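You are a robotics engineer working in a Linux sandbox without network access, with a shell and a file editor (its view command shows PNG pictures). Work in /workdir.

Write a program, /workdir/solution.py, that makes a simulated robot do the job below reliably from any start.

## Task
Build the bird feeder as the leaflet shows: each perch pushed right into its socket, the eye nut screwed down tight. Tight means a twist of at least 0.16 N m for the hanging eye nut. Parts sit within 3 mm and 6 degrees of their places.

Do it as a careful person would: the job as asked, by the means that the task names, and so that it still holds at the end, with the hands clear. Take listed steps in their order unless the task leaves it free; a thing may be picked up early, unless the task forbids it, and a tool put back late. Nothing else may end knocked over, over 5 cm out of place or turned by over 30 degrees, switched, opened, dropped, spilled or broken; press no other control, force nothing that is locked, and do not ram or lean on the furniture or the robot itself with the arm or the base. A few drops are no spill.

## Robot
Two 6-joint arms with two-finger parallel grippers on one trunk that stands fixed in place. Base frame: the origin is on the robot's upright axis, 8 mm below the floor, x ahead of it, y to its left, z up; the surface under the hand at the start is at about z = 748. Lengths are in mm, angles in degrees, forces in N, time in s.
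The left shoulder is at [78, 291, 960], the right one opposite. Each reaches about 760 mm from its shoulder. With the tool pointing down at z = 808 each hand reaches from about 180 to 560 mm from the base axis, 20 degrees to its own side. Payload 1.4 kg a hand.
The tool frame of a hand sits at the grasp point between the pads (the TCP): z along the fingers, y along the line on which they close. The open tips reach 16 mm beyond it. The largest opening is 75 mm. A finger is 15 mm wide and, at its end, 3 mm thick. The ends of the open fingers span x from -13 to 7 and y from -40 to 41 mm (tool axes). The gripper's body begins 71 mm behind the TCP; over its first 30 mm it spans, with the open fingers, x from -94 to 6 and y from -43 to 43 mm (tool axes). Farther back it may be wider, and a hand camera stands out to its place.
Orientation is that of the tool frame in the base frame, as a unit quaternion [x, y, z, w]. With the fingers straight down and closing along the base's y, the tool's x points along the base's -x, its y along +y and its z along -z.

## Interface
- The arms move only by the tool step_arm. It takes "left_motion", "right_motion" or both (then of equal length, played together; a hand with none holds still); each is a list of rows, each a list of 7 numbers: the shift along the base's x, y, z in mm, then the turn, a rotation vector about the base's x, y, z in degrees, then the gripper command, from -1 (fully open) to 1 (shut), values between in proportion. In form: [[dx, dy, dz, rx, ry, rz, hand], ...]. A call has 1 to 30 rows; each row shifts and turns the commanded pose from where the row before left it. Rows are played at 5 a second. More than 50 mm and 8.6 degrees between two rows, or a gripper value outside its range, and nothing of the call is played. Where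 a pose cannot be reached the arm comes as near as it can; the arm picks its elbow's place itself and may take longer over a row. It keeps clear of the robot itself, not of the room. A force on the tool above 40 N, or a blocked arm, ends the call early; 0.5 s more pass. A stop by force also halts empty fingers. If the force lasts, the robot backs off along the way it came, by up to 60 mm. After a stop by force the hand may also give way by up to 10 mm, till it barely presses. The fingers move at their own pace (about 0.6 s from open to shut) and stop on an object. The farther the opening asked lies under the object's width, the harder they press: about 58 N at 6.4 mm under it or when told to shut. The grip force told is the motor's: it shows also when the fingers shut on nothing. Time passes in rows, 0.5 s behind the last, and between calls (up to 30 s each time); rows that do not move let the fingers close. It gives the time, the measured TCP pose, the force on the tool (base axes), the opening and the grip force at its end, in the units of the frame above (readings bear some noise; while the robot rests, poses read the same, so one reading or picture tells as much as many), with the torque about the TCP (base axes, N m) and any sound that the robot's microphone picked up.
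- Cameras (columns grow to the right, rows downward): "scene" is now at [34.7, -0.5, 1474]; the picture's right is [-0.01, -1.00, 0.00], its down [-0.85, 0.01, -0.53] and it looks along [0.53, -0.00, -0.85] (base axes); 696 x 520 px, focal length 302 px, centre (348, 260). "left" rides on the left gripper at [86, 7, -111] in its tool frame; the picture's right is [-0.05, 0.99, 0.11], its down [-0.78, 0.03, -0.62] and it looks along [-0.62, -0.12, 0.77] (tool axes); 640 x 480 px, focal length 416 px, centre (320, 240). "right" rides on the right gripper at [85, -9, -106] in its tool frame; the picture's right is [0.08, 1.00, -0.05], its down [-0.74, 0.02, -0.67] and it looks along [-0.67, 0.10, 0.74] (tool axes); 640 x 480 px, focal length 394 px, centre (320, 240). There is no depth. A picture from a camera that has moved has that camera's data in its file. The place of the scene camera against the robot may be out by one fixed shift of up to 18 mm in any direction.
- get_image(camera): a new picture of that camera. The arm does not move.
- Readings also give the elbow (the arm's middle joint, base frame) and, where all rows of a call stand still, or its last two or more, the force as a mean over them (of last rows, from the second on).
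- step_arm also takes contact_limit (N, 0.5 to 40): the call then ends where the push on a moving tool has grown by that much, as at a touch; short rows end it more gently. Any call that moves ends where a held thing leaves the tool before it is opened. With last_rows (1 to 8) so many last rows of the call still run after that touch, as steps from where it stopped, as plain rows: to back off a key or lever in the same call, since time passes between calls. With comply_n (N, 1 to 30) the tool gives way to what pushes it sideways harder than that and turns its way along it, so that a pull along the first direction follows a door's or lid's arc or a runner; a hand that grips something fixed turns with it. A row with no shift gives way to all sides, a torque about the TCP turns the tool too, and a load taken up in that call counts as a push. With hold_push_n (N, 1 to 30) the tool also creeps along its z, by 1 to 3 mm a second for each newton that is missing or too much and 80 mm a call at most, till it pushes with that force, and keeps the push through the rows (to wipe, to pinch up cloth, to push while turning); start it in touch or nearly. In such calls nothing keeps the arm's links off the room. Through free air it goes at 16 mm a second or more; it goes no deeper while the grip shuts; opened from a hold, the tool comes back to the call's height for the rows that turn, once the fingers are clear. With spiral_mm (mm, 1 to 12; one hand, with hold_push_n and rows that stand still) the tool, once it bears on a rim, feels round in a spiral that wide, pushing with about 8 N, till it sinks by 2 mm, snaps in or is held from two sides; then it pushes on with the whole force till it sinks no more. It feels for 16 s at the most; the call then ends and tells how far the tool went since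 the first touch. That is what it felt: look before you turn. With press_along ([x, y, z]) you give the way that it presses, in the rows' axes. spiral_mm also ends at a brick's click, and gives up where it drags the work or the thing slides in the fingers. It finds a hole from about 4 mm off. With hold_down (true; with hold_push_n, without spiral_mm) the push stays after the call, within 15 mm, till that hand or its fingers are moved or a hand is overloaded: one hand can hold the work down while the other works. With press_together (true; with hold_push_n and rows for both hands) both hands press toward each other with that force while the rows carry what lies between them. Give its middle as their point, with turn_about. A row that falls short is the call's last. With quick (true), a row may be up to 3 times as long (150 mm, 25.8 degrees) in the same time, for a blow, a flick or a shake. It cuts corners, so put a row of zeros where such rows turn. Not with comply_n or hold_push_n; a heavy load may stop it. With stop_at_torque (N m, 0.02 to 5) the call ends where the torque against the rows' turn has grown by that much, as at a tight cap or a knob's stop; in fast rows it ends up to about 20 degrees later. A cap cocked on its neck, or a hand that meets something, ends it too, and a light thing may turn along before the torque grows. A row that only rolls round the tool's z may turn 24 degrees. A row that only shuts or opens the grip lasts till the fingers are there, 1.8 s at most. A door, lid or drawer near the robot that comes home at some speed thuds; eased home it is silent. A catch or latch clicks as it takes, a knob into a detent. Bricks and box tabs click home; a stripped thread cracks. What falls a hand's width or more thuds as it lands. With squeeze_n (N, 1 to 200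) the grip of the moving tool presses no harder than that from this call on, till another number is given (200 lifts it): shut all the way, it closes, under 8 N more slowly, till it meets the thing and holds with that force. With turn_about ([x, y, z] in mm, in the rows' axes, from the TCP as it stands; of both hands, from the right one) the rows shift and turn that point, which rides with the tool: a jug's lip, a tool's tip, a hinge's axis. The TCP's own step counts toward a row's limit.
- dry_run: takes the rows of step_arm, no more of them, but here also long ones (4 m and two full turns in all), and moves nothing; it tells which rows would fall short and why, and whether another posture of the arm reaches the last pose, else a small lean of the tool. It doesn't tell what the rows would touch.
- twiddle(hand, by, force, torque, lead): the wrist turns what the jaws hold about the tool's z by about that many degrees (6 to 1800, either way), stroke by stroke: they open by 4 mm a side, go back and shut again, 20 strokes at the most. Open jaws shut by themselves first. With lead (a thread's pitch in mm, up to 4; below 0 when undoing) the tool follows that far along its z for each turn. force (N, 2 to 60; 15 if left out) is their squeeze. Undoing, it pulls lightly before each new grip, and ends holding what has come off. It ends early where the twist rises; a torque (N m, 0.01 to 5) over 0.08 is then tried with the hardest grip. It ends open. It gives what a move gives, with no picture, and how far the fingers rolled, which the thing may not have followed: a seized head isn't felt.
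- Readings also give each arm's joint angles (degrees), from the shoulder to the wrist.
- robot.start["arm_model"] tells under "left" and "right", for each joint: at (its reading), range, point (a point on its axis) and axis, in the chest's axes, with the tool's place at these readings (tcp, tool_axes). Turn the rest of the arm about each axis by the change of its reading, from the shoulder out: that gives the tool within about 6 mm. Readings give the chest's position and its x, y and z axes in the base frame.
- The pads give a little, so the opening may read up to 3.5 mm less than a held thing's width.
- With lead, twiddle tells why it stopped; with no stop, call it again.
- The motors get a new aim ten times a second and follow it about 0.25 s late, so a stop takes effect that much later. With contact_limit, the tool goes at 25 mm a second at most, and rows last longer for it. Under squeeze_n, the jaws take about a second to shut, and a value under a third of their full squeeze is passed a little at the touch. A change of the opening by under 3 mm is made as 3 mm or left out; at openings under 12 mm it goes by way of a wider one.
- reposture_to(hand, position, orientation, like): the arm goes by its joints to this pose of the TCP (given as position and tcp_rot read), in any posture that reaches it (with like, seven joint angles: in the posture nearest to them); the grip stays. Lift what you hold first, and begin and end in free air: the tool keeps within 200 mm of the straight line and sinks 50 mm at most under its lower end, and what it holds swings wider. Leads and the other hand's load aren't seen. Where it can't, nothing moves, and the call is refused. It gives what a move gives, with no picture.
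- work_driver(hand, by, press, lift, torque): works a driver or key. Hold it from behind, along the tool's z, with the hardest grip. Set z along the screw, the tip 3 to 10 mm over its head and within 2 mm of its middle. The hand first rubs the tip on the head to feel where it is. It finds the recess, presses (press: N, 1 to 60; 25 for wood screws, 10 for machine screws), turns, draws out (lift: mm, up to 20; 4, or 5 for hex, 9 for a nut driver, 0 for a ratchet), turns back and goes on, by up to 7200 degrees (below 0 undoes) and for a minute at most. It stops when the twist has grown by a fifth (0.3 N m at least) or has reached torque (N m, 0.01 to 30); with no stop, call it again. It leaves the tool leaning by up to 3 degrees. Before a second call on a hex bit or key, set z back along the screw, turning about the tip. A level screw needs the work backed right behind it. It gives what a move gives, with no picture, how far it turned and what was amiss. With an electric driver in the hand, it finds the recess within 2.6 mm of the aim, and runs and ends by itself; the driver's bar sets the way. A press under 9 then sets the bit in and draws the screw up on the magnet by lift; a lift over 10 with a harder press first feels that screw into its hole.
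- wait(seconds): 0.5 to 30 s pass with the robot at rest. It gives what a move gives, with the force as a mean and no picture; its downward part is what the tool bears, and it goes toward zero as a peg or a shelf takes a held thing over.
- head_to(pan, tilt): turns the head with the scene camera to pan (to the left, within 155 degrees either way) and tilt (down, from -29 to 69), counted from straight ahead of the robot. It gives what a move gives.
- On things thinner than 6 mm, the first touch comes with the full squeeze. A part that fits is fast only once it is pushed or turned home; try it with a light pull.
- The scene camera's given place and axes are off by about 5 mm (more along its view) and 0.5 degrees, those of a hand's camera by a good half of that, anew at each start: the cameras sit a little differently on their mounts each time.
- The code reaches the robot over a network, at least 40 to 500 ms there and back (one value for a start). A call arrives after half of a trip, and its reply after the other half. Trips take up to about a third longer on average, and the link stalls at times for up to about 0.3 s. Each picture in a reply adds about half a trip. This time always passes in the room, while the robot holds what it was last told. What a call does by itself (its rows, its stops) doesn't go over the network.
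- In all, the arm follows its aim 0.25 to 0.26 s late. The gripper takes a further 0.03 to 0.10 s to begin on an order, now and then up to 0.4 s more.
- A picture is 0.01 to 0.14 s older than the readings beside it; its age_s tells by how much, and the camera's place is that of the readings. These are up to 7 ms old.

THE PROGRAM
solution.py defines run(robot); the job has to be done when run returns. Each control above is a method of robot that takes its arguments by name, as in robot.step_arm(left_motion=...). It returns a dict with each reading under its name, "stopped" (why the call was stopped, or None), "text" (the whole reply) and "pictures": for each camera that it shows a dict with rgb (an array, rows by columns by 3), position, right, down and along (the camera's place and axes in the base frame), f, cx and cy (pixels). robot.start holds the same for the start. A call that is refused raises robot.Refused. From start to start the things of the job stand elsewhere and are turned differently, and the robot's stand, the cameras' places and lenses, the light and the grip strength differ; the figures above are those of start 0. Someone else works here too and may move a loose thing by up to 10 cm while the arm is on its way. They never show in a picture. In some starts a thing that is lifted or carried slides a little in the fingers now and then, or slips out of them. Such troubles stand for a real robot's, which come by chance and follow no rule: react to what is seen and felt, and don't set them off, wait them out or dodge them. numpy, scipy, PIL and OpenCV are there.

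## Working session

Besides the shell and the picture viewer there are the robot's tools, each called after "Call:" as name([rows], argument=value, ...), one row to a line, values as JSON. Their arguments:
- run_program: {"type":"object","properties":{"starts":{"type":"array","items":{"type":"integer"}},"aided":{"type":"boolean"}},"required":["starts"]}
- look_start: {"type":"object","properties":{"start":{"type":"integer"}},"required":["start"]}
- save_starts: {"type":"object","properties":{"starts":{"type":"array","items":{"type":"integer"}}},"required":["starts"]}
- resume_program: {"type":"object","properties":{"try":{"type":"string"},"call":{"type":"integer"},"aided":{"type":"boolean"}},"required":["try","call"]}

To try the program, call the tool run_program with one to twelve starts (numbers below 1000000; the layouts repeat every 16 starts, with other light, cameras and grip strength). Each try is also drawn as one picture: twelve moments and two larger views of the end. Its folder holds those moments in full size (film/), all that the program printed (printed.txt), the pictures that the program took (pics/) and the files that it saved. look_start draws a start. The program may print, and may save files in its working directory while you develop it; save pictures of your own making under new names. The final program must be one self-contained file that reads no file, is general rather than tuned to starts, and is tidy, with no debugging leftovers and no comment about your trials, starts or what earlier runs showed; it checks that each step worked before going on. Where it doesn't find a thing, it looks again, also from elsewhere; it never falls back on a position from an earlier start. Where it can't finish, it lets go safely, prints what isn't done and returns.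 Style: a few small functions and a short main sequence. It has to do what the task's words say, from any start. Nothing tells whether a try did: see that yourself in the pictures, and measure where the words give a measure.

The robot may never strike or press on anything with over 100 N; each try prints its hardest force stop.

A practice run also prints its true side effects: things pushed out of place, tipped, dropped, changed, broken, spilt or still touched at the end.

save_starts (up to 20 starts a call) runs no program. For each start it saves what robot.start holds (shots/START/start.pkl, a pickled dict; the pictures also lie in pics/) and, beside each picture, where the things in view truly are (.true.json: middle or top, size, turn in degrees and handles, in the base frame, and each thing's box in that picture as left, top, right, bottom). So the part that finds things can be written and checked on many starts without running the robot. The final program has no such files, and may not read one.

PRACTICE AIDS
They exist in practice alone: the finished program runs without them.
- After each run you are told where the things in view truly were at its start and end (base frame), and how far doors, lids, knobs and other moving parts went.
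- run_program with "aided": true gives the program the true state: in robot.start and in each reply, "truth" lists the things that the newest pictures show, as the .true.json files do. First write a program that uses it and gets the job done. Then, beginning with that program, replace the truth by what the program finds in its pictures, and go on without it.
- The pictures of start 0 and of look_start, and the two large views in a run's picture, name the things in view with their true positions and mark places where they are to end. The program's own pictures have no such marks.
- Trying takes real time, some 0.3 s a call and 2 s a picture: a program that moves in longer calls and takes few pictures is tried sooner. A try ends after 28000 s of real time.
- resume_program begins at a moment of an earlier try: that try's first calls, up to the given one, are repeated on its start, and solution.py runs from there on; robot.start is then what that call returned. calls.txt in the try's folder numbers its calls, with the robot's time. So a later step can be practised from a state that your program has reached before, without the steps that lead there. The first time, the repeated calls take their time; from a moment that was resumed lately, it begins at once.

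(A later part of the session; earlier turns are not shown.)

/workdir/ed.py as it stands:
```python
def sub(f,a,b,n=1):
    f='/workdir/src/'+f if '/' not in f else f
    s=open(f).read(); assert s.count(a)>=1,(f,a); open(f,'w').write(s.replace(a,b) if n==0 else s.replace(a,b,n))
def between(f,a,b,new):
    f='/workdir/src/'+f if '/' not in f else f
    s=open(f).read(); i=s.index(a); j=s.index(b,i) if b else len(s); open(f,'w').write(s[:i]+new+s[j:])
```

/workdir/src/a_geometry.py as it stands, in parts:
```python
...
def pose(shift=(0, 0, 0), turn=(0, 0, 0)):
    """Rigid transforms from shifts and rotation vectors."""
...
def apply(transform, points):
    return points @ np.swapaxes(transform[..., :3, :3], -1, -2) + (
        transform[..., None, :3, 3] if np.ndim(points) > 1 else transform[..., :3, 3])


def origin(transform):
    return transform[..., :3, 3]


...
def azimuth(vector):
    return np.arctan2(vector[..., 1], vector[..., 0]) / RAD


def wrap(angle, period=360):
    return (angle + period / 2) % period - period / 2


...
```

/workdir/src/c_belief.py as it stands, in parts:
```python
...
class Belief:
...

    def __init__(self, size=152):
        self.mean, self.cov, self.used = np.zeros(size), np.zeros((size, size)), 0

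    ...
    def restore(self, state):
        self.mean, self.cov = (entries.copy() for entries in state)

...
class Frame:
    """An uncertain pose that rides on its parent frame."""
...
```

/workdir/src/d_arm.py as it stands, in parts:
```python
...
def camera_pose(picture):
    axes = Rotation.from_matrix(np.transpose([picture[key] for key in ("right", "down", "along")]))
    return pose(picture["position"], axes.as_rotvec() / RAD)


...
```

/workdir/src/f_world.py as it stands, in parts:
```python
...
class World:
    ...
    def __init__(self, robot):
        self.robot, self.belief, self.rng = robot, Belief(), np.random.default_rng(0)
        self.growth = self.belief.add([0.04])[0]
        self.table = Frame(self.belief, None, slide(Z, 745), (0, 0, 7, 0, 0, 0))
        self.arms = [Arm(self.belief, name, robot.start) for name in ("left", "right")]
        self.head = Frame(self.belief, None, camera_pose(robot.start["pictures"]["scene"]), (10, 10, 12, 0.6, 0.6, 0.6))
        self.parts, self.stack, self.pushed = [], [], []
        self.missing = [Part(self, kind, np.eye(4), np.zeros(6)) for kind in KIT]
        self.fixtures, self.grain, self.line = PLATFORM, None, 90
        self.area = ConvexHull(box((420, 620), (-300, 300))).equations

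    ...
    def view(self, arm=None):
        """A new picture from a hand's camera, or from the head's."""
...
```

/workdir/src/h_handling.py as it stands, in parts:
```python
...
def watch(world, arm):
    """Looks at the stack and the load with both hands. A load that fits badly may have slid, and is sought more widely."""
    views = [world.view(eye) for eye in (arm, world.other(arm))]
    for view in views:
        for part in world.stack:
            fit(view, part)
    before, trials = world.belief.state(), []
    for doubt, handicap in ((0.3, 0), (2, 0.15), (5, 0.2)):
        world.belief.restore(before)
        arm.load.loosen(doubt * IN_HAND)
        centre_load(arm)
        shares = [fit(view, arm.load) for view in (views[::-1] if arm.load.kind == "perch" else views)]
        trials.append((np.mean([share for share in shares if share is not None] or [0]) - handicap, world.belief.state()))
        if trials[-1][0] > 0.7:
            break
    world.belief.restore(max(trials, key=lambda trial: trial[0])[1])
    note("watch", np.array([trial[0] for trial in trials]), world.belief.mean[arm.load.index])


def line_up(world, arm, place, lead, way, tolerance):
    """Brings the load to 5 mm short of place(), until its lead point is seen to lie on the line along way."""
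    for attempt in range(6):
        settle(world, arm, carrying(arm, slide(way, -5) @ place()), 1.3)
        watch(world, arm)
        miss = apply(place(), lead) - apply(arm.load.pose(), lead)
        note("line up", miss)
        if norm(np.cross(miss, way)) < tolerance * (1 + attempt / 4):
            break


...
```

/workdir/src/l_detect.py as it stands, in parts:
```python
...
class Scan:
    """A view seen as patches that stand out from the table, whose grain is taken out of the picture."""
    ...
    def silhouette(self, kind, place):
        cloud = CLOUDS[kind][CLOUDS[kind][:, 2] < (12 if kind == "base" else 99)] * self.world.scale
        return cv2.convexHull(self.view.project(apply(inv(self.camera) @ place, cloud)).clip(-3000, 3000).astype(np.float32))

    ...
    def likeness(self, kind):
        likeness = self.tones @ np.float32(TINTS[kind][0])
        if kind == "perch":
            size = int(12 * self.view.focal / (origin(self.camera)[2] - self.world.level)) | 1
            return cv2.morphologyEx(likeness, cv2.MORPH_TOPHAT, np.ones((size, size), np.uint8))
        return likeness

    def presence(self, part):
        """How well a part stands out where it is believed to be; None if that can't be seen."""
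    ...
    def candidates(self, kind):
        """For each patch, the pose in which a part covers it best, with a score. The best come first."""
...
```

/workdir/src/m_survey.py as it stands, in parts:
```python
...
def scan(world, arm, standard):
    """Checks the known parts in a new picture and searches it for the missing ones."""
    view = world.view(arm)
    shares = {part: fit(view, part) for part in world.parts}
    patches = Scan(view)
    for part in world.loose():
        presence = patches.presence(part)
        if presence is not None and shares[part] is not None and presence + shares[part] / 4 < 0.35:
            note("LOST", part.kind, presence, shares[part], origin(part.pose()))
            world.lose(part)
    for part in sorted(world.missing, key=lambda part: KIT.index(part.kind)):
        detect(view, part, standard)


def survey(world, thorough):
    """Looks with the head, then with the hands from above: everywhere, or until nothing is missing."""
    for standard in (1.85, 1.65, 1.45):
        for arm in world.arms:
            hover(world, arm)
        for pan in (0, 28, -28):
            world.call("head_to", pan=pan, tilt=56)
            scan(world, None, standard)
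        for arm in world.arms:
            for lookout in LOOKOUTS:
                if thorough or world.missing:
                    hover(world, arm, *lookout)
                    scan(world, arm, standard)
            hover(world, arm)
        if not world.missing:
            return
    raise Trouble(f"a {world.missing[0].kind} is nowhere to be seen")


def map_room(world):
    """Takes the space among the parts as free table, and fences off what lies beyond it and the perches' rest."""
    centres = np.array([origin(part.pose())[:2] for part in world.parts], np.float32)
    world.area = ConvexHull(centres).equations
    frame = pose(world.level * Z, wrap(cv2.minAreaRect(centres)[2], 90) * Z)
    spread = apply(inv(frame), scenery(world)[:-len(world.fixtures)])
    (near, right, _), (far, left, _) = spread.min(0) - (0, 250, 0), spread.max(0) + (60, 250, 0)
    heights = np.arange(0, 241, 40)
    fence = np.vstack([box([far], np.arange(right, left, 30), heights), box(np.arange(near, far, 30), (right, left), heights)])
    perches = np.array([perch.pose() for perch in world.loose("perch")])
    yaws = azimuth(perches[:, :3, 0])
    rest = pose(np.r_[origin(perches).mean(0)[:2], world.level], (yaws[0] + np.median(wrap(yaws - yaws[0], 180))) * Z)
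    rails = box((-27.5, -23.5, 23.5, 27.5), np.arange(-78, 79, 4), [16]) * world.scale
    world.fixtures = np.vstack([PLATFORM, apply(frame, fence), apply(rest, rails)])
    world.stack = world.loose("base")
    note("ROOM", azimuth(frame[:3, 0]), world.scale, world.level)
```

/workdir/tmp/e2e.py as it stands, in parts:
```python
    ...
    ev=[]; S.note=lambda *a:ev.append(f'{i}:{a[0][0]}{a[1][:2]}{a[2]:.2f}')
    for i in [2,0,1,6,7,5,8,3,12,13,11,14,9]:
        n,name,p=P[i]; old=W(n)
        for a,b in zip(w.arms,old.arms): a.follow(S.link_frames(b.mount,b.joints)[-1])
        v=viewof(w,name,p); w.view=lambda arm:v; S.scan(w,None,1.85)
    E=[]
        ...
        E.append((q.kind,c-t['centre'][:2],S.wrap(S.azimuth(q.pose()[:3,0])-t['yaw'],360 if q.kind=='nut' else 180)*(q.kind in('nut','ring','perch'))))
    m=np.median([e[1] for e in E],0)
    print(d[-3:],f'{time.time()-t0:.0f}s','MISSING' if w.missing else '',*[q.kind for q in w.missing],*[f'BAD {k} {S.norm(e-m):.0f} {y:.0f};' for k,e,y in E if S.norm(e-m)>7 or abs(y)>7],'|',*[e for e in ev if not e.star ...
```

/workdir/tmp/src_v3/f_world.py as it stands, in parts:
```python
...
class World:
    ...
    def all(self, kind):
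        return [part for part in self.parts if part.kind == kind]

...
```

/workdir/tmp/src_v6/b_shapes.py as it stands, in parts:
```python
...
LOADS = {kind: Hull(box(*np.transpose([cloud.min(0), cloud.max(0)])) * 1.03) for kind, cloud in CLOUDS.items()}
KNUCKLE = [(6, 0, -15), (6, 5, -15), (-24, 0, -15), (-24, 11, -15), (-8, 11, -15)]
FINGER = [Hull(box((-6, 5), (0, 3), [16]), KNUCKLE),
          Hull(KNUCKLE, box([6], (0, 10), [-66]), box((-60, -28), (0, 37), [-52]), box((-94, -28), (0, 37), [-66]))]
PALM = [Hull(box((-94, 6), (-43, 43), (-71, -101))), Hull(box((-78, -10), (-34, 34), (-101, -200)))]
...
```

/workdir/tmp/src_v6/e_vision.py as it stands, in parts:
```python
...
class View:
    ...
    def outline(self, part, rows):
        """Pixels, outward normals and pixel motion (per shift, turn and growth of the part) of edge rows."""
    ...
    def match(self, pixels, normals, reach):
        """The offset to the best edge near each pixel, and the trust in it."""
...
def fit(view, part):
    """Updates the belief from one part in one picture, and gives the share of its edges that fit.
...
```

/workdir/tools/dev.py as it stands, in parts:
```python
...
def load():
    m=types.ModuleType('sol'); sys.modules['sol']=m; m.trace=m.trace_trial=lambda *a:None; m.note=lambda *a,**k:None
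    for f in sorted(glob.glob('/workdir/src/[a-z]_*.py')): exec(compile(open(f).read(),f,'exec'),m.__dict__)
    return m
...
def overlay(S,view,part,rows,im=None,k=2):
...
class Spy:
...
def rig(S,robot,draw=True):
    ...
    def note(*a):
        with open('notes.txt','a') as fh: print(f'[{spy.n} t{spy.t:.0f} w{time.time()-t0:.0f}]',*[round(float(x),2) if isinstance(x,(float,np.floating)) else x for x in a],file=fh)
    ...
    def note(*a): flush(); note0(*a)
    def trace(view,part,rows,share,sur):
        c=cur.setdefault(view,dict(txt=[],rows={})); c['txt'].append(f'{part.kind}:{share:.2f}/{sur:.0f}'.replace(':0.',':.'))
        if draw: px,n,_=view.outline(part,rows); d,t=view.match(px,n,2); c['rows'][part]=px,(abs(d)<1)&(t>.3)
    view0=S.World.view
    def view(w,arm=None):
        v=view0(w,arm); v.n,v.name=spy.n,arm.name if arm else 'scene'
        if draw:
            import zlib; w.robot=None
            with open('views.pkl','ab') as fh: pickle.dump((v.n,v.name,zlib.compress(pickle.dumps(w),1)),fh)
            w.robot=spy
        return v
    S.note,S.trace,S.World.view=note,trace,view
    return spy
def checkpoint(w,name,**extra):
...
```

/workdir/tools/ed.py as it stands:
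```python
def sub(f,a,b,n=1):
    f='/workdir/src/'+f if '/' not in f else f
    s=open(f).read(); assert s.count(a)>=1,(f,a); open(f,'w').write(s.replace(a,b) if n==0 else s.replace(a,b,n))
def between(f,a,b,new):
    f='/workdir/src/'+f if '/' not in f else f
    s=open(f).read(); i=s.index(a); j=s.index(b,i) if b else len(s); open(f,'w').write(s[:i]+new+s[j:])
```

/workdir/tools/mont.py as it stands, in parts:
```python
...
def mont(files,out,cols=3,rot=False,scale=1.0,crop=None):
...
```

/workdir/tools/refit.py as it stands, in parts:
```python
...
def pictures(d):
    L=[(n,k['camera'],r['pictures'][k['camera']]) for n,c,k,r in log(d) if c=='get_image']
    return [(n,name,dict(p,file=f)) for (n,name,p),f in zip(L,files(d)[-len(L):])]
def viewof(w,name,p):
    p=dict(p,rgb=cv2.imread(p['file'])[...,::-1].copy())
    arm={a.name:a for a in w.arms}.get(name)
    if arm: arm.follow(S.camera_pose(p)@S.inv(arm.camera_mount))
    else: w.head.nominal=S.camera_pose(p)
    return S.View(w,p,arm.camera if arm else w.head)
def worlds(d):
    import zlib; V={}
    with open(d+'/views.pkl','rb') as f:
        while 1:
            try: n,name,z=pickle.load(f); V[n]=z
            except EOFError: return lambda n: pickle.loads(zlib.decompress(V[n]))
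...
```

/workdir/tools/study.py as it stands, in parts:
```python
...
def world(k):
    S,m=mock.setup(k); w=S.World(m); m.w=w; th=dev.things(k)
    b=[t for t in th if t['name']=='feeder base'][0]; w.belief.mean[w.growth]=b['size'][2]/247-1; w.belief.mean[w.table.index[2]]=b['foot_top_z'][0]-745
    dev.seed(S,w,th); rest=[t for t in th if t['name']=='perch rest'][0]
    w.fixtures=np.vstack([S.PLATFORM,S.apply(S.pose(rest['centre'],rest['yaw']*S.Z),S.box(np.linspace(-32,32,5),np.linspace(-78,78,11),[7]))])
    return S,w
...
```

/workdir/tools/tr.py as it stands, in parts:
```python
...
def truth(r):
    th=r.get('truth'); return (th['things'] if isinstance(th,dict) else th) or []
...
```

```bash
cd /workdir && python - <<'E'
from ed import *
sub('./tmp/e2e.py',"    for i in [2,","    if len(sys.argv[1])>1: S.trace=lambda v,p,r,sh,su:p in w.missing or ev.append(f'{p.kind[:3]}:{sh:.2f}/{su:.0f}')\n    for i in [2,")
sub('./tmp/e2e.py',"n,name,p=P[i]; old=W(n)","n,name,p=P[i]; old=W(n); ev+=[f'\\n[{i}]']*(len(sys.argv[1])>1)")
sub('./tmp/e2e.py',"S.scan(w,None,1.85)","S.scan(w,None,1.85); ev+=[f'lv{w.level:.1f} s{w.scale:.3f}']*(len(sys.argv[1])>1)")
sub('./tmp/e2e.py',"    m=np.median([e[1] for e in E],0)\n","""    C=np.array([S.origin(q.pose())[:2] for q in w.parts]); ee=np.array([e[1] for e in E]); m=0
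    res=min(((lambda r:r-np.median(r,0))(ee-a*C[:,::-1]*(-1,1)) for a in np.arange(-.05,.05,.001)),key=lambda r:S.norm(r,axis=1).sum()); E=[(k,r,y) for (k,_,y),r in zip(E,res)]
""")
sub('./tmp/e2e.py',"f'{time.time()-t0:.0f}s'","f'{S.norm(res,axis=1).mean():.1f}mm'")
E
python tmp/e2e.py 033_start100 033_start99
```

```text
100 9.5mm  BAD tube 7 -0; BAD lid 31 -0; BAD perch 11 3; BAD ring 27 -4; BAD tube 28 0; | 
[2] lv745.9 s0.994 
[0] bas:0.80/1 roo:0.96/0 rin:0.83/0 rin:0.84/0 lid:0.95/0 con:0.93/0 tub:0.80/0 tub:0.87/0 per:0.94/1 per:0.92/1 per:0.90/1 per:0.94/1 lv745.7 s0.995 
[1] bas:0.79/1 roo:0.95/0 rin:0.85/1 rin:0.81/0 lid:0.95/1 con:0.91/0 tub:0.79/3 tub:0.85/0 per:0.96/1 per:0.92/6 per:0.86/5 per:0.93/2 lv742.5 s1.004 
[6] bas:0.66/5 roo:0.20/5 rin:0.59/26 lid:0.26/22 per:0.43/14 per:0.73/52 per:0.43/20 per:0.33/3 6:Lli0.15 6:Lpe0.04 6:Lpe0.12 6:Lpe0.15 6:Lpe0.04 6:fli2.20 6:fpe2.11 6:fpe2.10 6:fpe2.02 6:fnu2.09 lv738.4 s0.989 
[7] bas:0.70/24 roo:0.39/9 rin:0.29/1 rin:0.34/2 lid:0.85/16 per:0.88/14 per:0.83/15 per:0.84/19 nut:0.80/7 7:fpe2.07 lv730.2 s1.019 
[5] roo:0.21/3 rin:0.22/1 5:Lri0.34 5:fri2.00 lv730.5 s1.018 
[8] bas:0.22/13 roo:0.38/9 rin:0.42/37 tub:0.89/17 tub:0.12/1 rin:0.78/5 lv733.5 s1.005 
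[3] tub:0.16/15 tub:0.22/9 3:Ltu0.27 3:ftu1.89 lv734.1 s1.004 
[12] bas:0.92/1 roo:0.90/35 rin:0.90/16 rin:0.21/1 lv735.1 s1.004 
[13] bas:0.78/8 roo:0.94/2 rin:0.80/5 con:0.92/10 tub:0.77/5 per:0.34/2 per:0.34/1 per:0.00/0 nut:0.33/4 per:0.73/24 rin:0.24/1 tub:0.24/0 13:Lpe0.01 13:Lpe-0.01 13:Lpe0.01 13:Lnu0.10 13:fpe2.19 13:fpe2.15 13:fpe2.11 13:fnu2.09 lv736.9 s0.994 
[11] roo:0.99/2 lv736.9 s0.993 
[14] roo:0.96/7 per:0.99/0 nut:1.00/0 lv737.9 s0.990 
[9] lv737.9 s0.990
t99 11.7mm MISSING perch perch BAD nut 53 4; BAD lid 46 -0; | 
[2] lv746.9 s1.071 
[0] bas:0.72/4 roo:0.96/2 rin:0.85/1 rin:0.84/0 lid:0.94/1 con:0.86/0 tub:0.86/1 per:1.00/1 per:1.00/0 per:1.00/2 per:0.99/2 nut:0.86/1 0:ftu1.88 lv747.6 s1.068 
[1] bas:0.80/2 roo:0.97/11 rin:0.88/5 rin:0.82/1 lid:0.89/1 con:0.92/2 per:0.93/2 per:1.00/1 per:1.00/1 per:0.94/1 nut:0.93/1 tub:0.89/0 lv747.8 s1.069 
[6] bas:0.92/4 roo:0.92/27 lid:0.82/10 per:0.80/14 per:0.90/1 per:0.89/9 per:0.95/3 nut:0.85/15 lv747.7 s1.055 
[7] bas:0.86/2 roo:0.95/2 rin:0.39/13 lid:0.83/0 per:0.93/3 per:0.83/4 per:0.83/6 per:0.93/4 nut:0.75/3 tub:0.70/8 lv749.9 s1.050 
[5] bas:0.92/3 rin:0.67/29 rin:0.88/9 tub:0.88/9 lv747.8 s1.046 
[8] bas:0.93/1 rin:0.89/12 rin:0.86/1 con:0.88/3 tub:0.86/3 tub:0.79/0 lv747.6 s1.048 
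[3] rin:0.91/1 con:0.96/1 tub:0.83/4 lv747.0 s1.048 
[12] bas:0.63/3 rin:0.79/43 rin:0.78/20 lid:0.86/7 tub:0.38/68 per:0.70/59 per:0.90/37 nut:0.65/1 tub:0.73/8 lv751.9 s1.044 
[13] bas:0.76/9 roo:0.95/8 rin:0.81/14 rin:0.83/2 lid:0.81/19 con:0.87/4 tub:0.75/13 per:0.76/44 per:0.91/44 per:0.87/5 per:0.95/2 nut:0.59/8 tub:0.81/1 lv753.0 s1.041 
[11] bas:0.36/24 lid:0.21/1 per:0.73/24 nut:0.26/4 11:Lli0.18 11:Lnu0.10 11:fnu1.93 lv751.8 s1.041 
[14] bas:0.18/10 roo:0.17/1 per:0.74/16 per:0.49/5 per:0.71/30 per:0.13/8 nut:0.85/3 14:Lpe0.17 14:Lpe0.32 14:fli2.05 lv748.2 s1.042 
[9] lv748.2 s1.042
```

```bash
cd /workdir && python - <<'E'
from ed import *
sub('c_belief.py','size=152','size=158')
sub('f_world.py','''        self.head = Frame(self.belief, None, camera_pose(robot.start["pictures"]["scene"]), (10, 10, 12, 0.6, 0.6, 0.6))
''','''        neck = Frame(self.belief, None, np.eye(4), (9, 9, 9, 0, 0, 0))
        self.head = Frame(self.belief, neck, camera_pose(robot.start["pictures"]["scene"]), (5, 5, 8, 0.6, 0.6, 0.6))
''')
open('/workdir/src/e_vision.py','a').write('''def fit_all(view, parts):
    """The shares that fit gives for several parts. As a false first fit misleads the rest, other orders are tried too."""
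    belief, trials = view.world.belief, []
    before, order = belief.state(), list(parts)
    for _ in range(3):
        belief.restore(before)
        shares = dict.fromkeys(parts) | {part: fit(view, part) for part in order}
        order = [part for part in order if shares[part] is not None]
        trials.append((sum(shares[part] for part in order), shares, belief.state()))
        if all(shares[part] > 0.74 for part in order):
            break
        order = order[1:] + order[:1]
    _, shares, state = max(trials, key=lambda trial: trial[0])
    belief.restore(state)
    trace_all(view, shares, len(trials))
    return shares


''')
sub('f_world.py','''    view = world.view(arm)
    return {part: fit(view, part) for part in (world.parts if parts is None else parts)}''','''    return fit_all(world.view(arm), parts or world.parts)''')
sub('h_handling.py','''        for part in world.stack:
            fit(view, part)
''','''        fit_all(view, world.stack)
''')
sub('m_survey.py','shares = {part: fit(view, part) for part in world.parts}','shares = fit_all(view, world.parts)')
sub('./tools/dev.py','m.trace=m.trace_trial=','m.trace=m.trace_trial=m.trace_all=')
between('./tools/dev.py','    def trace(view','    view0=','''    last={}
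    def trace(view,part,rows,share,sur):
        px,n,_=view.outline(part,rows); d,t=view.match(px,n,2); last.setdefault((view.n,part),[]).append((share,sur,px,(abs(d)<1)&(t>.3)))
    def trace_all(view,shares,count):
        c=cur.setdefault(view,dict(txt=[],rows={}))
        for part,s in shares.items():
            L=last.get((view.n,part))
            if s is None or not L: continue
            share,sur,px,ok=min(L,key=lambda e:abs(e[0]-s)) if s else max(L,key=lambda e:e[0])
            c['txt'].append(f'{part.kind}:{share:.2f}/{sur:.0f}'.replace(':0.',':.')+'!'*(not s)); c['rows'][part]=px,ok
        for k in [k for k in last if k[0]<view.n-3]: del last[k]
    S.trace_all=trace_all
''')
between('h_handling.py','        shares = [fit(view, arm.load)','def line_up','''        shares = [fit_all(view, [arm.load])[arm.load] for view in (views[::-1] if arm.load.kind == "perch" else views)]
        trials.append((np.mean([share for share in shares if share is not None] or [0]) - handicap, world.belief.state()))
        if trials[-1][0] > 0.7:
            break
    world.belief.restore(max(trials, key=lambda trial: trial[0])[1])
    note("watch", np.array([trial[0] for trial in trials]), world.belief.mean[arm.load.index])


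''')
sub('./tmp/e2e.py',"    if len(sys.argv[1])>1: S.trace=lambda v,p,r,sh,su:p in w.missing or ev.append(f'{p.kind[:3]}:{sh:.2f}/{su:.0f}')\n",
"""    sur={}; allsur=[]; S.trace=lambda v,p,r,sh,su:sur.update({sh:su})
    def ta(v,shares,c):
        allsur.extend(sur.get(s,99) for s in shares.values() if s is not None)
        if len(sys.argv[1])>1: ev.extend(f'{p.kind[:3]}:{s:.2f}/{sur.get(s,0):.0f}' for p,s in shares.items() if s is not None)
    S.trace_all=ta
""")
sub('./tmp/e2e.py',"mm'","mm sur {np.median(allsur):.1f} {np.percentile(allsur,90):.0f} rej {allsur.count(99)}'")
E
(python tmp/e2e.py 0 > tmp/e0.txt 2>&1 & python tmp/e2e.py 1 > tmp/e1.txt 2>&1; wait; cat tmp/e0.txt tmp/e1.txt)
```

```text
100 0.7mm sur 1.5 9 rej 0  | 6:fnu2.04
102 1.6mm sur 1.5 10 rej 0  | 0:fpe1.93 0:fpe1.89
104 0.9mm sur 1.9 12 rej 0 MISSING tube tube | 0:fpe1.85 6:fpe2.03 7:fpe1.90
106 0.7mm sur 1.5 8 rej 0  |
t96 1.4mm sur 1.4 11 rej 0  |
t98 1.7mm sur 2.0 13 rej 0  | 1:fpe1.92 6:fpe2.14 12:fpe1.87
rt0 2.0mm sur 1.9 8 rej 0  | 12:fco1.93
rt3 1.3mm sur 1.6 8 rej 0  |
101 2.5mm sur 2.4 11 rej 1  |
103 1.6mm sur 1.3 8 rej 2 MISSING tube | 7:Lpe0.03 7:ftu1.92 14:fpe2.18
105 1.0mm sur 1.5 9 rej 1 MISSING cone | 6:fnu1.89
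107 2.8mm sur 1.9 9 rej 0  |
t97 1.7mm sur 1.2 6 rej 0 MISSING tube BAD nut 4 8; | 8:ftu1.89
t99 2.5mm sur 2.9 11 rej 0  | 0:ftu1.88
t15 0.7mm sur 1.8 10 rej 1  | 1:fli2.08 6:fnu2.04
rt9 1.8mm sur 1.4 7 rej 0  |
```

```bash
cd /workdir && python - <<'E'
from ed import *
sub('m_survey.py','''        if not world.missing:
            return
''','''        if not world.missing:
            return
        thorough = False
''')
sub('./tmp/e2e.py',"    for i in [2,0,1,6,7,5,8,3,12,13,11,14,9]:\n","    for std,i in [(std,i) for std in (1.85,1.65,1.45) for i in [2,0,1,6,7,5,8,3,12,13,11,14,9]]:\n        if std<1.8 and not w.missing: break\n")
sub('./tmp/e2e.py',"None,1.85)","None,std)")
between('m_survey.py','    frame = pose(world.level * Z, wrap(cv2','    spread =','    frame = pose(world.level * Z, wrap(azimuth(world.grain) + 90, 180) * Z)\n')
E
(python tmp/e2e.py 0 > tmp/e0.txt 2>&1 & python tmp/e2e.py 1 > tmp/e1.txt 2>&1; wait; cat tmp/e0.txt tmp/e1.txt) | grep -E "^(104|103|105|t97)"; grep -h ROOM runs/03[23]*/notes.txt | cut -d' ' -f5 | tr '\n' ' '; python - <<'E'
import sys; sys.path.insert(0,'/workdir/tools'); from refit import *
for d in sorted(glob.glob('/workdir/runs/03[23]_*')):
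    W=worlds(d); P=pictures(d)[:15]; w=W(P[2][0]); w.grain=None; w.area=S.ConvexHull(S.box((420, 620), (-300, 300))).equations
    S.Scan(viewof(w,*P[2][1:])); print(round(S.wrap(S.azimuth(w.grain)+90,180),1),end=' ')
E
```

```text
104 1.1mm sur 0.7 5 rej 0  | 0:fpe1.85 6:fpe2.03 7:fpe1.90 8:ftu1.83
103 46.1mm sur 0.6 6 rej 4 MISSING tube BAD perch 537 5; | 7:Lpe0.03 7:ftu1.92 14:fpe2.18 7:Lpe0.00 14:fpe2.21 7:Lpe0.02 3:fpe1.57 12:Lpe0.01 12:fpe1.53
105 1.1mm sur 1.0 8 rej 1  | 6:fnu1.89
t97 1.8mm sur 0.9 5 rej 0  BAD nut 4 8; | 8:ftu1.89
-35.8 21.89 8.04 -12.79 -0.67 -6.68 16.92 -18.83 -15.43 -12.75 4.02 -6.79 -35.85 -24.79 9.88 6.83 -37.0 7.5 1.5 -9.5 -8.0 -8.0 4.0 -17.0 -16.5 -10.0 -0.5 -8.0 -37.0 -33.5 5.5 0.5 
```

```bash
cd /workdir && python - <<'E'
import sys; sys.path.insert(0,'/workdir/tools'); from refit import *; from mont import mont
d='/workdir/runs/033_start103'; P=pictures(d)[:15]; W=worlds(d); ims=[]; g=None
for i in (2,7,8):
    w=W(P[i][0]); w.grain=g; w.area=S.ConvexHull(S.box((420, 620), (-300, 300))).equations; v=viewof(w,*P[i][1:]); sh=S.fit_all(v,w.parts); sc=S.Scan(v); g=w.grain
    print(i,[(q.kind,sh[q] and round(sh[q],2),sc.presence(q) and round(float(sc.presence(q)),2)) for q in w.parts if q.kind in('tube','perch')])
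    im=v.rgb.copy()
    for q in w.parts:
        if q.kind in('perch',): cv2.polylines(im,[np.int32(sc.silhouette(q.kind,q.pose()))],True,(255,0,255))
    s=1 if i==2 else -1
    ims+=[cv2.resize(im[::s,::s],(560,420)),cv2.resize(np.dstack([np.clip(64+sc.likeness('tube')*160,0,255).astype(np.uint8)]*3)[::s,::s],(560,420))]
    w.parts=[q for q in w.parts if q.kind!='tube']; print([(round(a,2),S.origin(b).round()) for a,b in S.Scan(v).candidates('tube')])
mont(ims,'/workdir/tmp/m.png',2)
E
```

```text
2 [('tube', np.float64(0.71), 0.75), ('tube', np.float64(0.74), 0.66), ('perch', np.float64(0.9), 0.72), ('perch', np.float64(0.92), 0.56), ('perch', np.float64(0.94), 0.58), ('perch', np.float64(0.88), 0.62)]
[(np.float32(1.09), array([491.,  63., 746.]))]
7 [('tube', np.float64(0.6), 0.69), ('tube', np.float64(0.7), 0.8), ('perch', np.float64(0.75), 0.71), ('perch', np.float64(0.72), 0.57), ('perch', np.float64(0.74), 0.66), ('perch', 0, np.float32(0.0))]
[(np.float32(1.2), array([489.,  61., 746.]))]
8 [('tube', None, None), ('tube', np.float64(0.72), 0.78), ('perch', None, None), ('perch', None, None), ('perch', None, None), ('perch', None, None)]
[(np.float32(1.19), array([489.,  61., 746.]))]
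```

View /workdir/tmp/m.png

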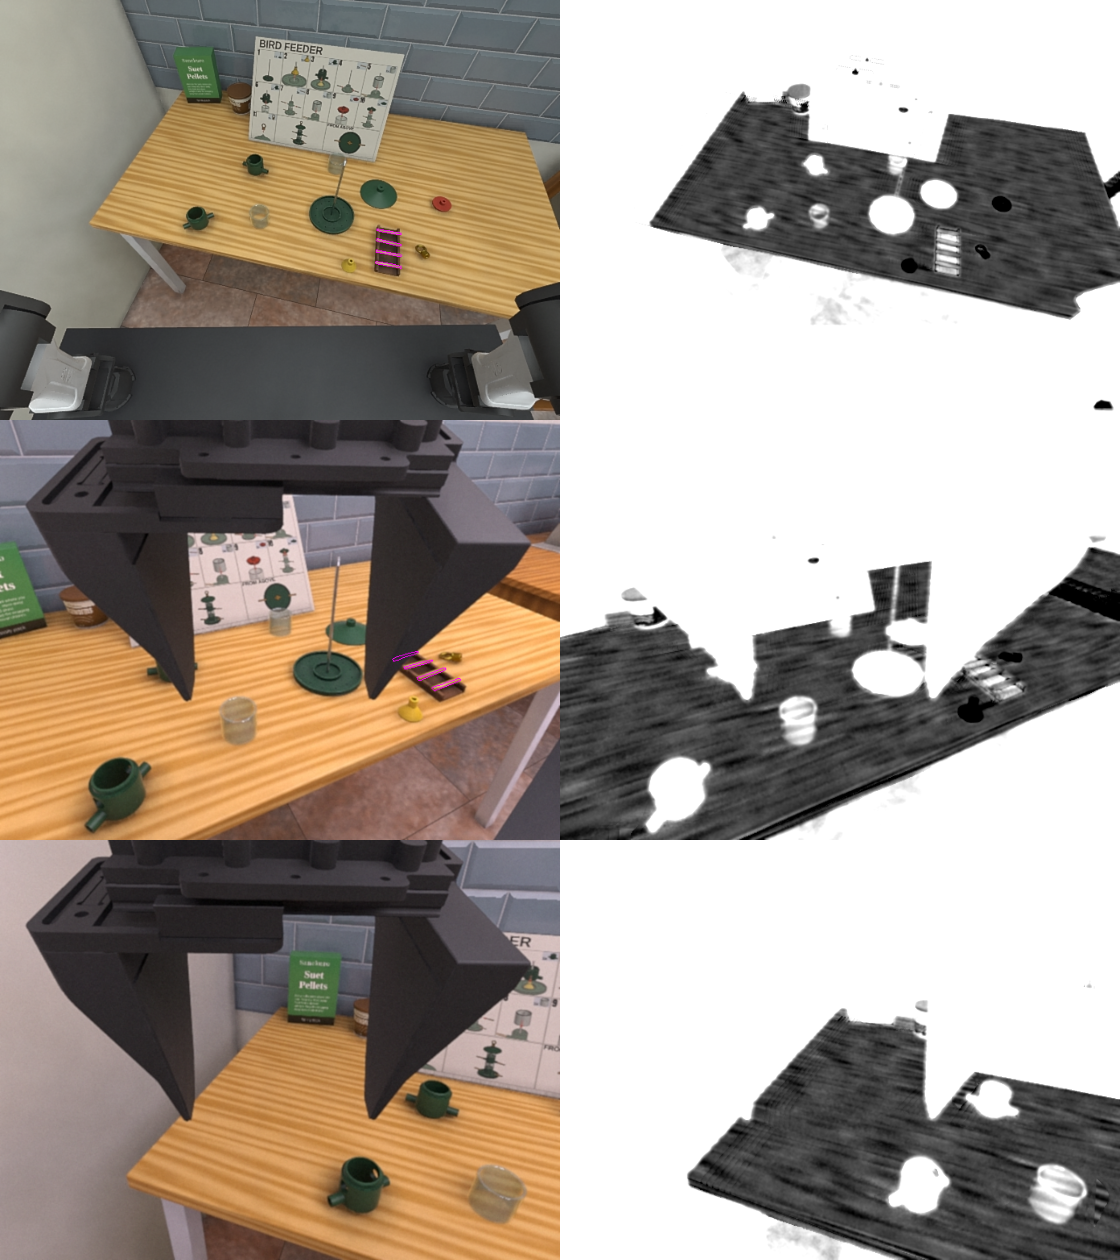

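```bash
cd /workdir && python - <<'E'
import sys; sys.path.insert(0,'/workdir/tools'); from refit import *; from mont import mont
d='/workdir/runs/033_start103'; P=pictures(d)[:15]; W=worlds(d); ims=[]; g=None
i=7
w=W(P[i][0]); w.grain=g; w.area=S.ConvexHull(S.box((420, 620), (-300, 300))).equations; v=viewof(w,*P[i][1:]); sh=S.fit_all(v,w.parts); sc=S.Scan(v)
im=dev.overlay(S,v,None,[],k=4)[::-1,::-1][960:1320,1700:2200]
l=cv2.resize(np.dstack([np.clip(64+sc.likeness('perch')*160,0,255).astype(np.uint8)]*3),None,fx=4,fy=4)[::-1,::-1][960:1320,1700:2200]
mont([im,l],'/workdir/tmp/m.png',2)
E
```

```text
(no output)
```

View /workdir/tmp/m.png

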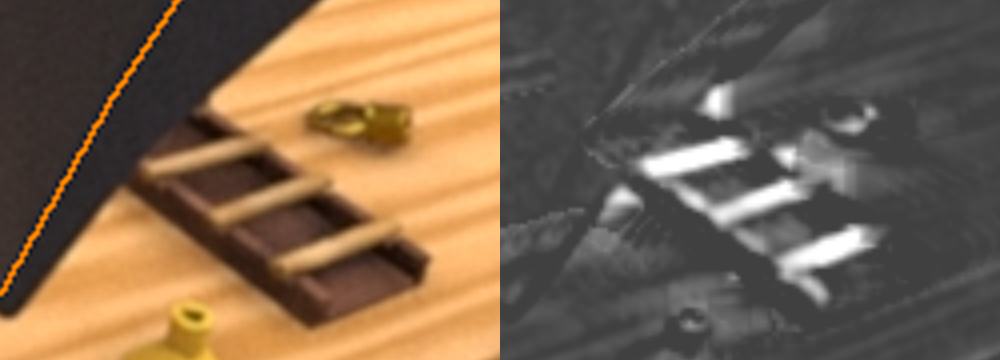

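```bash
cd /workdir && cat > tmp/fm.py <<'E'
import sys; sys.path.insert(0,'/workdir/tools'); from refit import *; from mont import mont
ims=[]
for d,idx in (('033_start103',(7,13)),('033_start98',(7,13))):
    d='/workdir/runs/'+d; P=pictures(d); W=worlds(d)
    for i in idx:
        w=W(P[i][0]); v=viewof(w,*P[i][1:]); ims.append(dev.overlay(S,v,None,[],k=1)[::-1,::-1][:340])
mont(ims,'/workdir/tmp/m.png',2)
E
python tmp/fm.py
```

```text
(no output)
```

View /workdir/tmp/m.png

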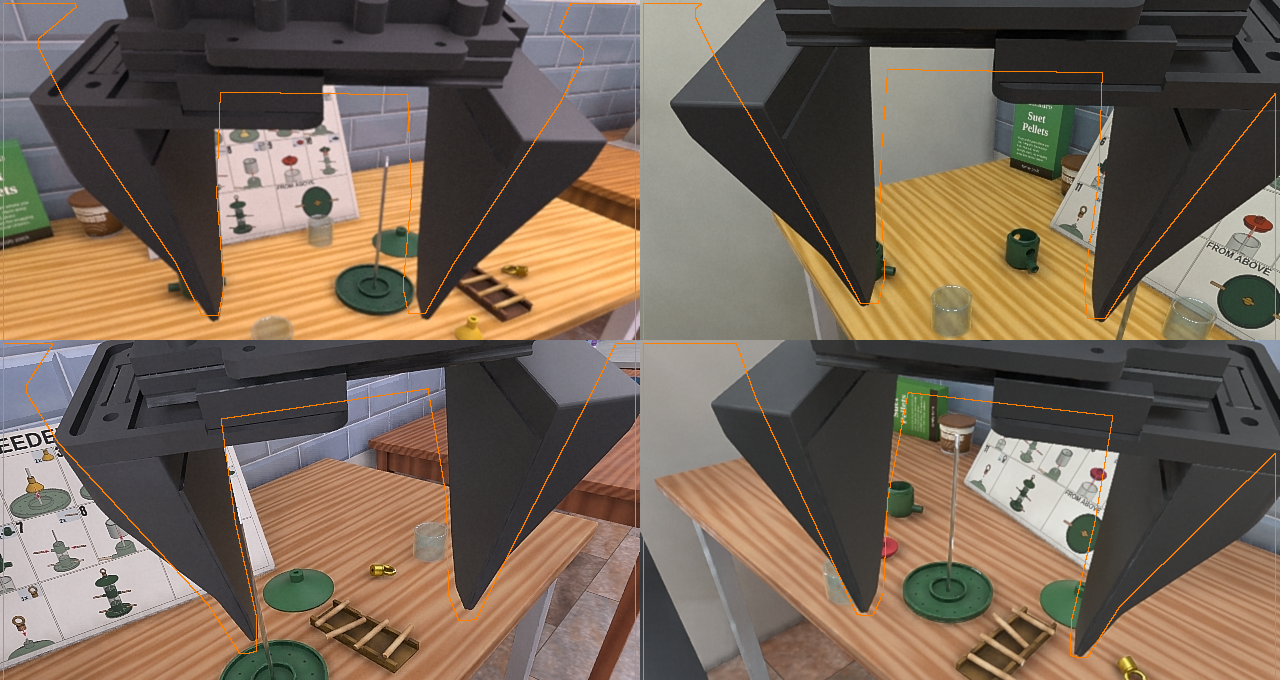

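```bash
cd /workdir && python - <<'E'
from ed import *
sub('b_shapes.py','(6, 5, -15)','(6, 9, -15)')
sub('b_shapes.py','box([6], (0, 10), [-66])','box([6], (0, 24), (-50, -66))')
E
python tmp/fm.py; python - <<'E'
import sys; sys.path.insert(0,'/workdir/tools'); from refit import *; from tr import truth
def show(name,th):
    r=[t for t in th if t['name']=='perch rest']; 
    if not r: return
    r=r[0]; F=S.inv(S.pose(r['centre'],(0,0,r['yaw'])))
    print(name,r['size'],[(*S.apply(F,np.array(t['centre'],float))[:2].round().astype(int).tolist(),int(S.wrap(t['yaw']-r['yaw'],180))) for t in th if t['name']=='wooden perch'],[(t['name'],t['tilt']) for t in th if t['tilt']>3 and 'perch' not in t['name']])
for d in sorted(glob.glob('/workdir/runs/033_*')):
    th={}
    for n,c,k,r in log(d):
        for t in truth(r): th[t['name'],tuple(t['centre'])]=t
    show(d[-3:],list(th.values()))
E
```

```text
100 [62.0, 161.0, 16.0] [(0, -58, -1), (0, -20, 0), (0, 19, 0), (0, 58, 0)] [('hanging eye nut', 106)]
101 [61.0, 143.0, 16.0] [(-1, -51, 0), (0, -17, -4), (0, 17, 0), (1, 51, 3)] [('hanging eye nut', 106)]
102 [63.0, 152.0, 15.0] [(8, -56, 0), (0, -18, 0), (0, 18, 0), (-1, 54, 0)] [('hanging eye nut', 106)]
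103 [64.0, 141.0, 16.0] [(-1, -50, 0), (0, -16, 0), (-1, 17, -3), (-1, 51, 0)] [('hanging eye nut', 106)]
104 [58.0, 142.0, 15.0] [(-1, -51, 0), (0, -16, 0), (0, 17, -3), (0, 51, 0)] [('hanging eye nut', 106)]
105 [65.0, 156.0, 14.0] [(1, -56, 0), (0, -19, 0), (1, 18, 3), (0, 56, 0)] [('hanging eye nut', 106)]
106 [64.0, 146.0, 14.0] [(0, -53, 2), (0, -18, 0), (1, 17, 4), (0, 52, 0)] [('hanging eye nut', 106)]
107 [64.0, 145.0, 16.0] [(0, -52, 0), (1, -17, 0), (0, 17, 0), (0, 52, 0)] [('hanging eye nut', 106)]
t96 [55.0, 159.0, 16.0] [(0, -58, 0), (0, -19, 5), (1, 18, 5), (0, 56, 0)] [('hanging eye nut', 106)]
t97 [60.0, 158.0, 15.0] [(0, -57, 0), (1, -19, 0), (0, 19, 0), (0, 57, 0)] [('hanging eye nut', 106)]
t98 [57.0, 152.0, 14.0] [(12, -54, 5), (-1, -18, 0), (-13, 17, -11), (0, 55, 0)] [('hanging eye nut', 106)]
t99 [64.0, 156.0, 14.0] [(0, -56, 0), (0, -19, 0), (0, 18, 0), (0, 56, 2)] [('hanging eye nut', 106)]
```

View /workdir/tmp/m.png

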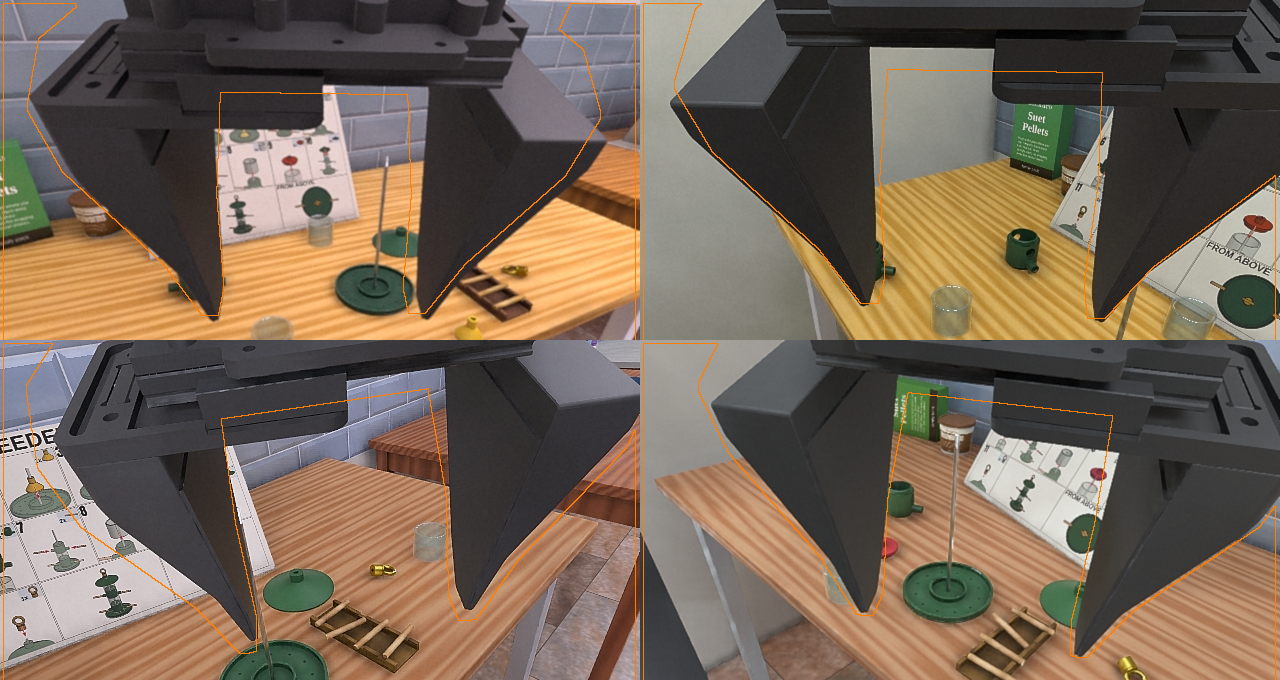

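```bash
cd /workdir && python - <<'E'
import sys; sys.path.insert(0,'/workdir/tools'); from refit import *; from tr import truth
for d in ('033_start98','033_start102'):
    seen=set()
    for n,c,k,r in log('/workdir/runs/'+d):
        for t in truth(r):
            if 'perch' in t['name'] and (t['name'],tuple(t['centre'])) not in seen: seen.add((t['name'],tuple(t['centre']))); print(n,{a:b for a,b in t.items() if a in('name','centre','size','yaw','tilt','foot_top_z')})
E
```

```text
1 {'name': 'wooden perch', 'centre': [431.0, -48.0, 755.0], 'size': [69.0, 8.0, 8.0], 'yaw': 104.0, 'tilt': 0, 'foot_top_z': [751.0, 759.0]}
1 {'name': 'wooden perch', 'centre': [465.0, -30.0, 755.0], 'size': [69.0, 8.0, 8.0], 'yaw': 99.0, 'tilt': 0, 'foot_top_z': [751.0, 759.0]}
1 {'name': 'wooden perch', 'centre': [498.0, -12.0, 754.0], 'size': [69.0, 8.0, 8.0], 'yaw': 88.0, 'tilt': 6, 'foot_top_z': [747.0, 761.0]}
1 {'name': 'wooden perch', 'centre': [537.0, -19.0, 755.0], 'size': [69.0, 8.0, 8.0], 'yaw': 99.0, 'tilt': 0, 'foot_top_z': [751.0, 759.0]}
1 {'name': 'perch rest', 'centre': [483.0, -28.0, 747.0], 'size': [57.0, 152.0, 14.0], 'yaw': -81.0, 'tilt': 0, 'foot_top_z': [739.0, 754.0]}
1 {'name': 'wooden perch', 'centre': [367.0, -160.0, 760.0], 'size': [67.0, 8.0, 8.0], 'yaw': 83.0, 'tilt': 1, 'foot_top_z': [756.0, 764.0]}
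1 {'name': 'wooden perch', 'centre': [406.0, -157.0, 760.0], 'size': [67.0, 8.0, 8.0], 'yaw': 83.0, 'tilt': 0, 'foot_top_z': [756.0, 764.0]}
1 {'name': 'wooden perch', 'centre': [442.0, -161.0, 760.0], 'size': [67.0, 8.0, 8.0], 'yaw': -97.0, 'tilt': 0, 'foot_top_z': [756.0, 764.0]}
1 {'name': 'wooden perch', 'centre': [478.0, -165.0, 760.0], 'size': [67.0, 8.0, 8.0], 'yaw': -97.0, 'tilt': 0, 'foot_top_z': [756.0, 764.0]}
1 {'name': 'perch rest', 'centre': [424.0, -159.0, 752.0], 'size': [63.0, 152.0, 15.0], 'yaw': -97.0, 'tilt': 0, 'foot_top_z': [744.0, 759.0]}
```

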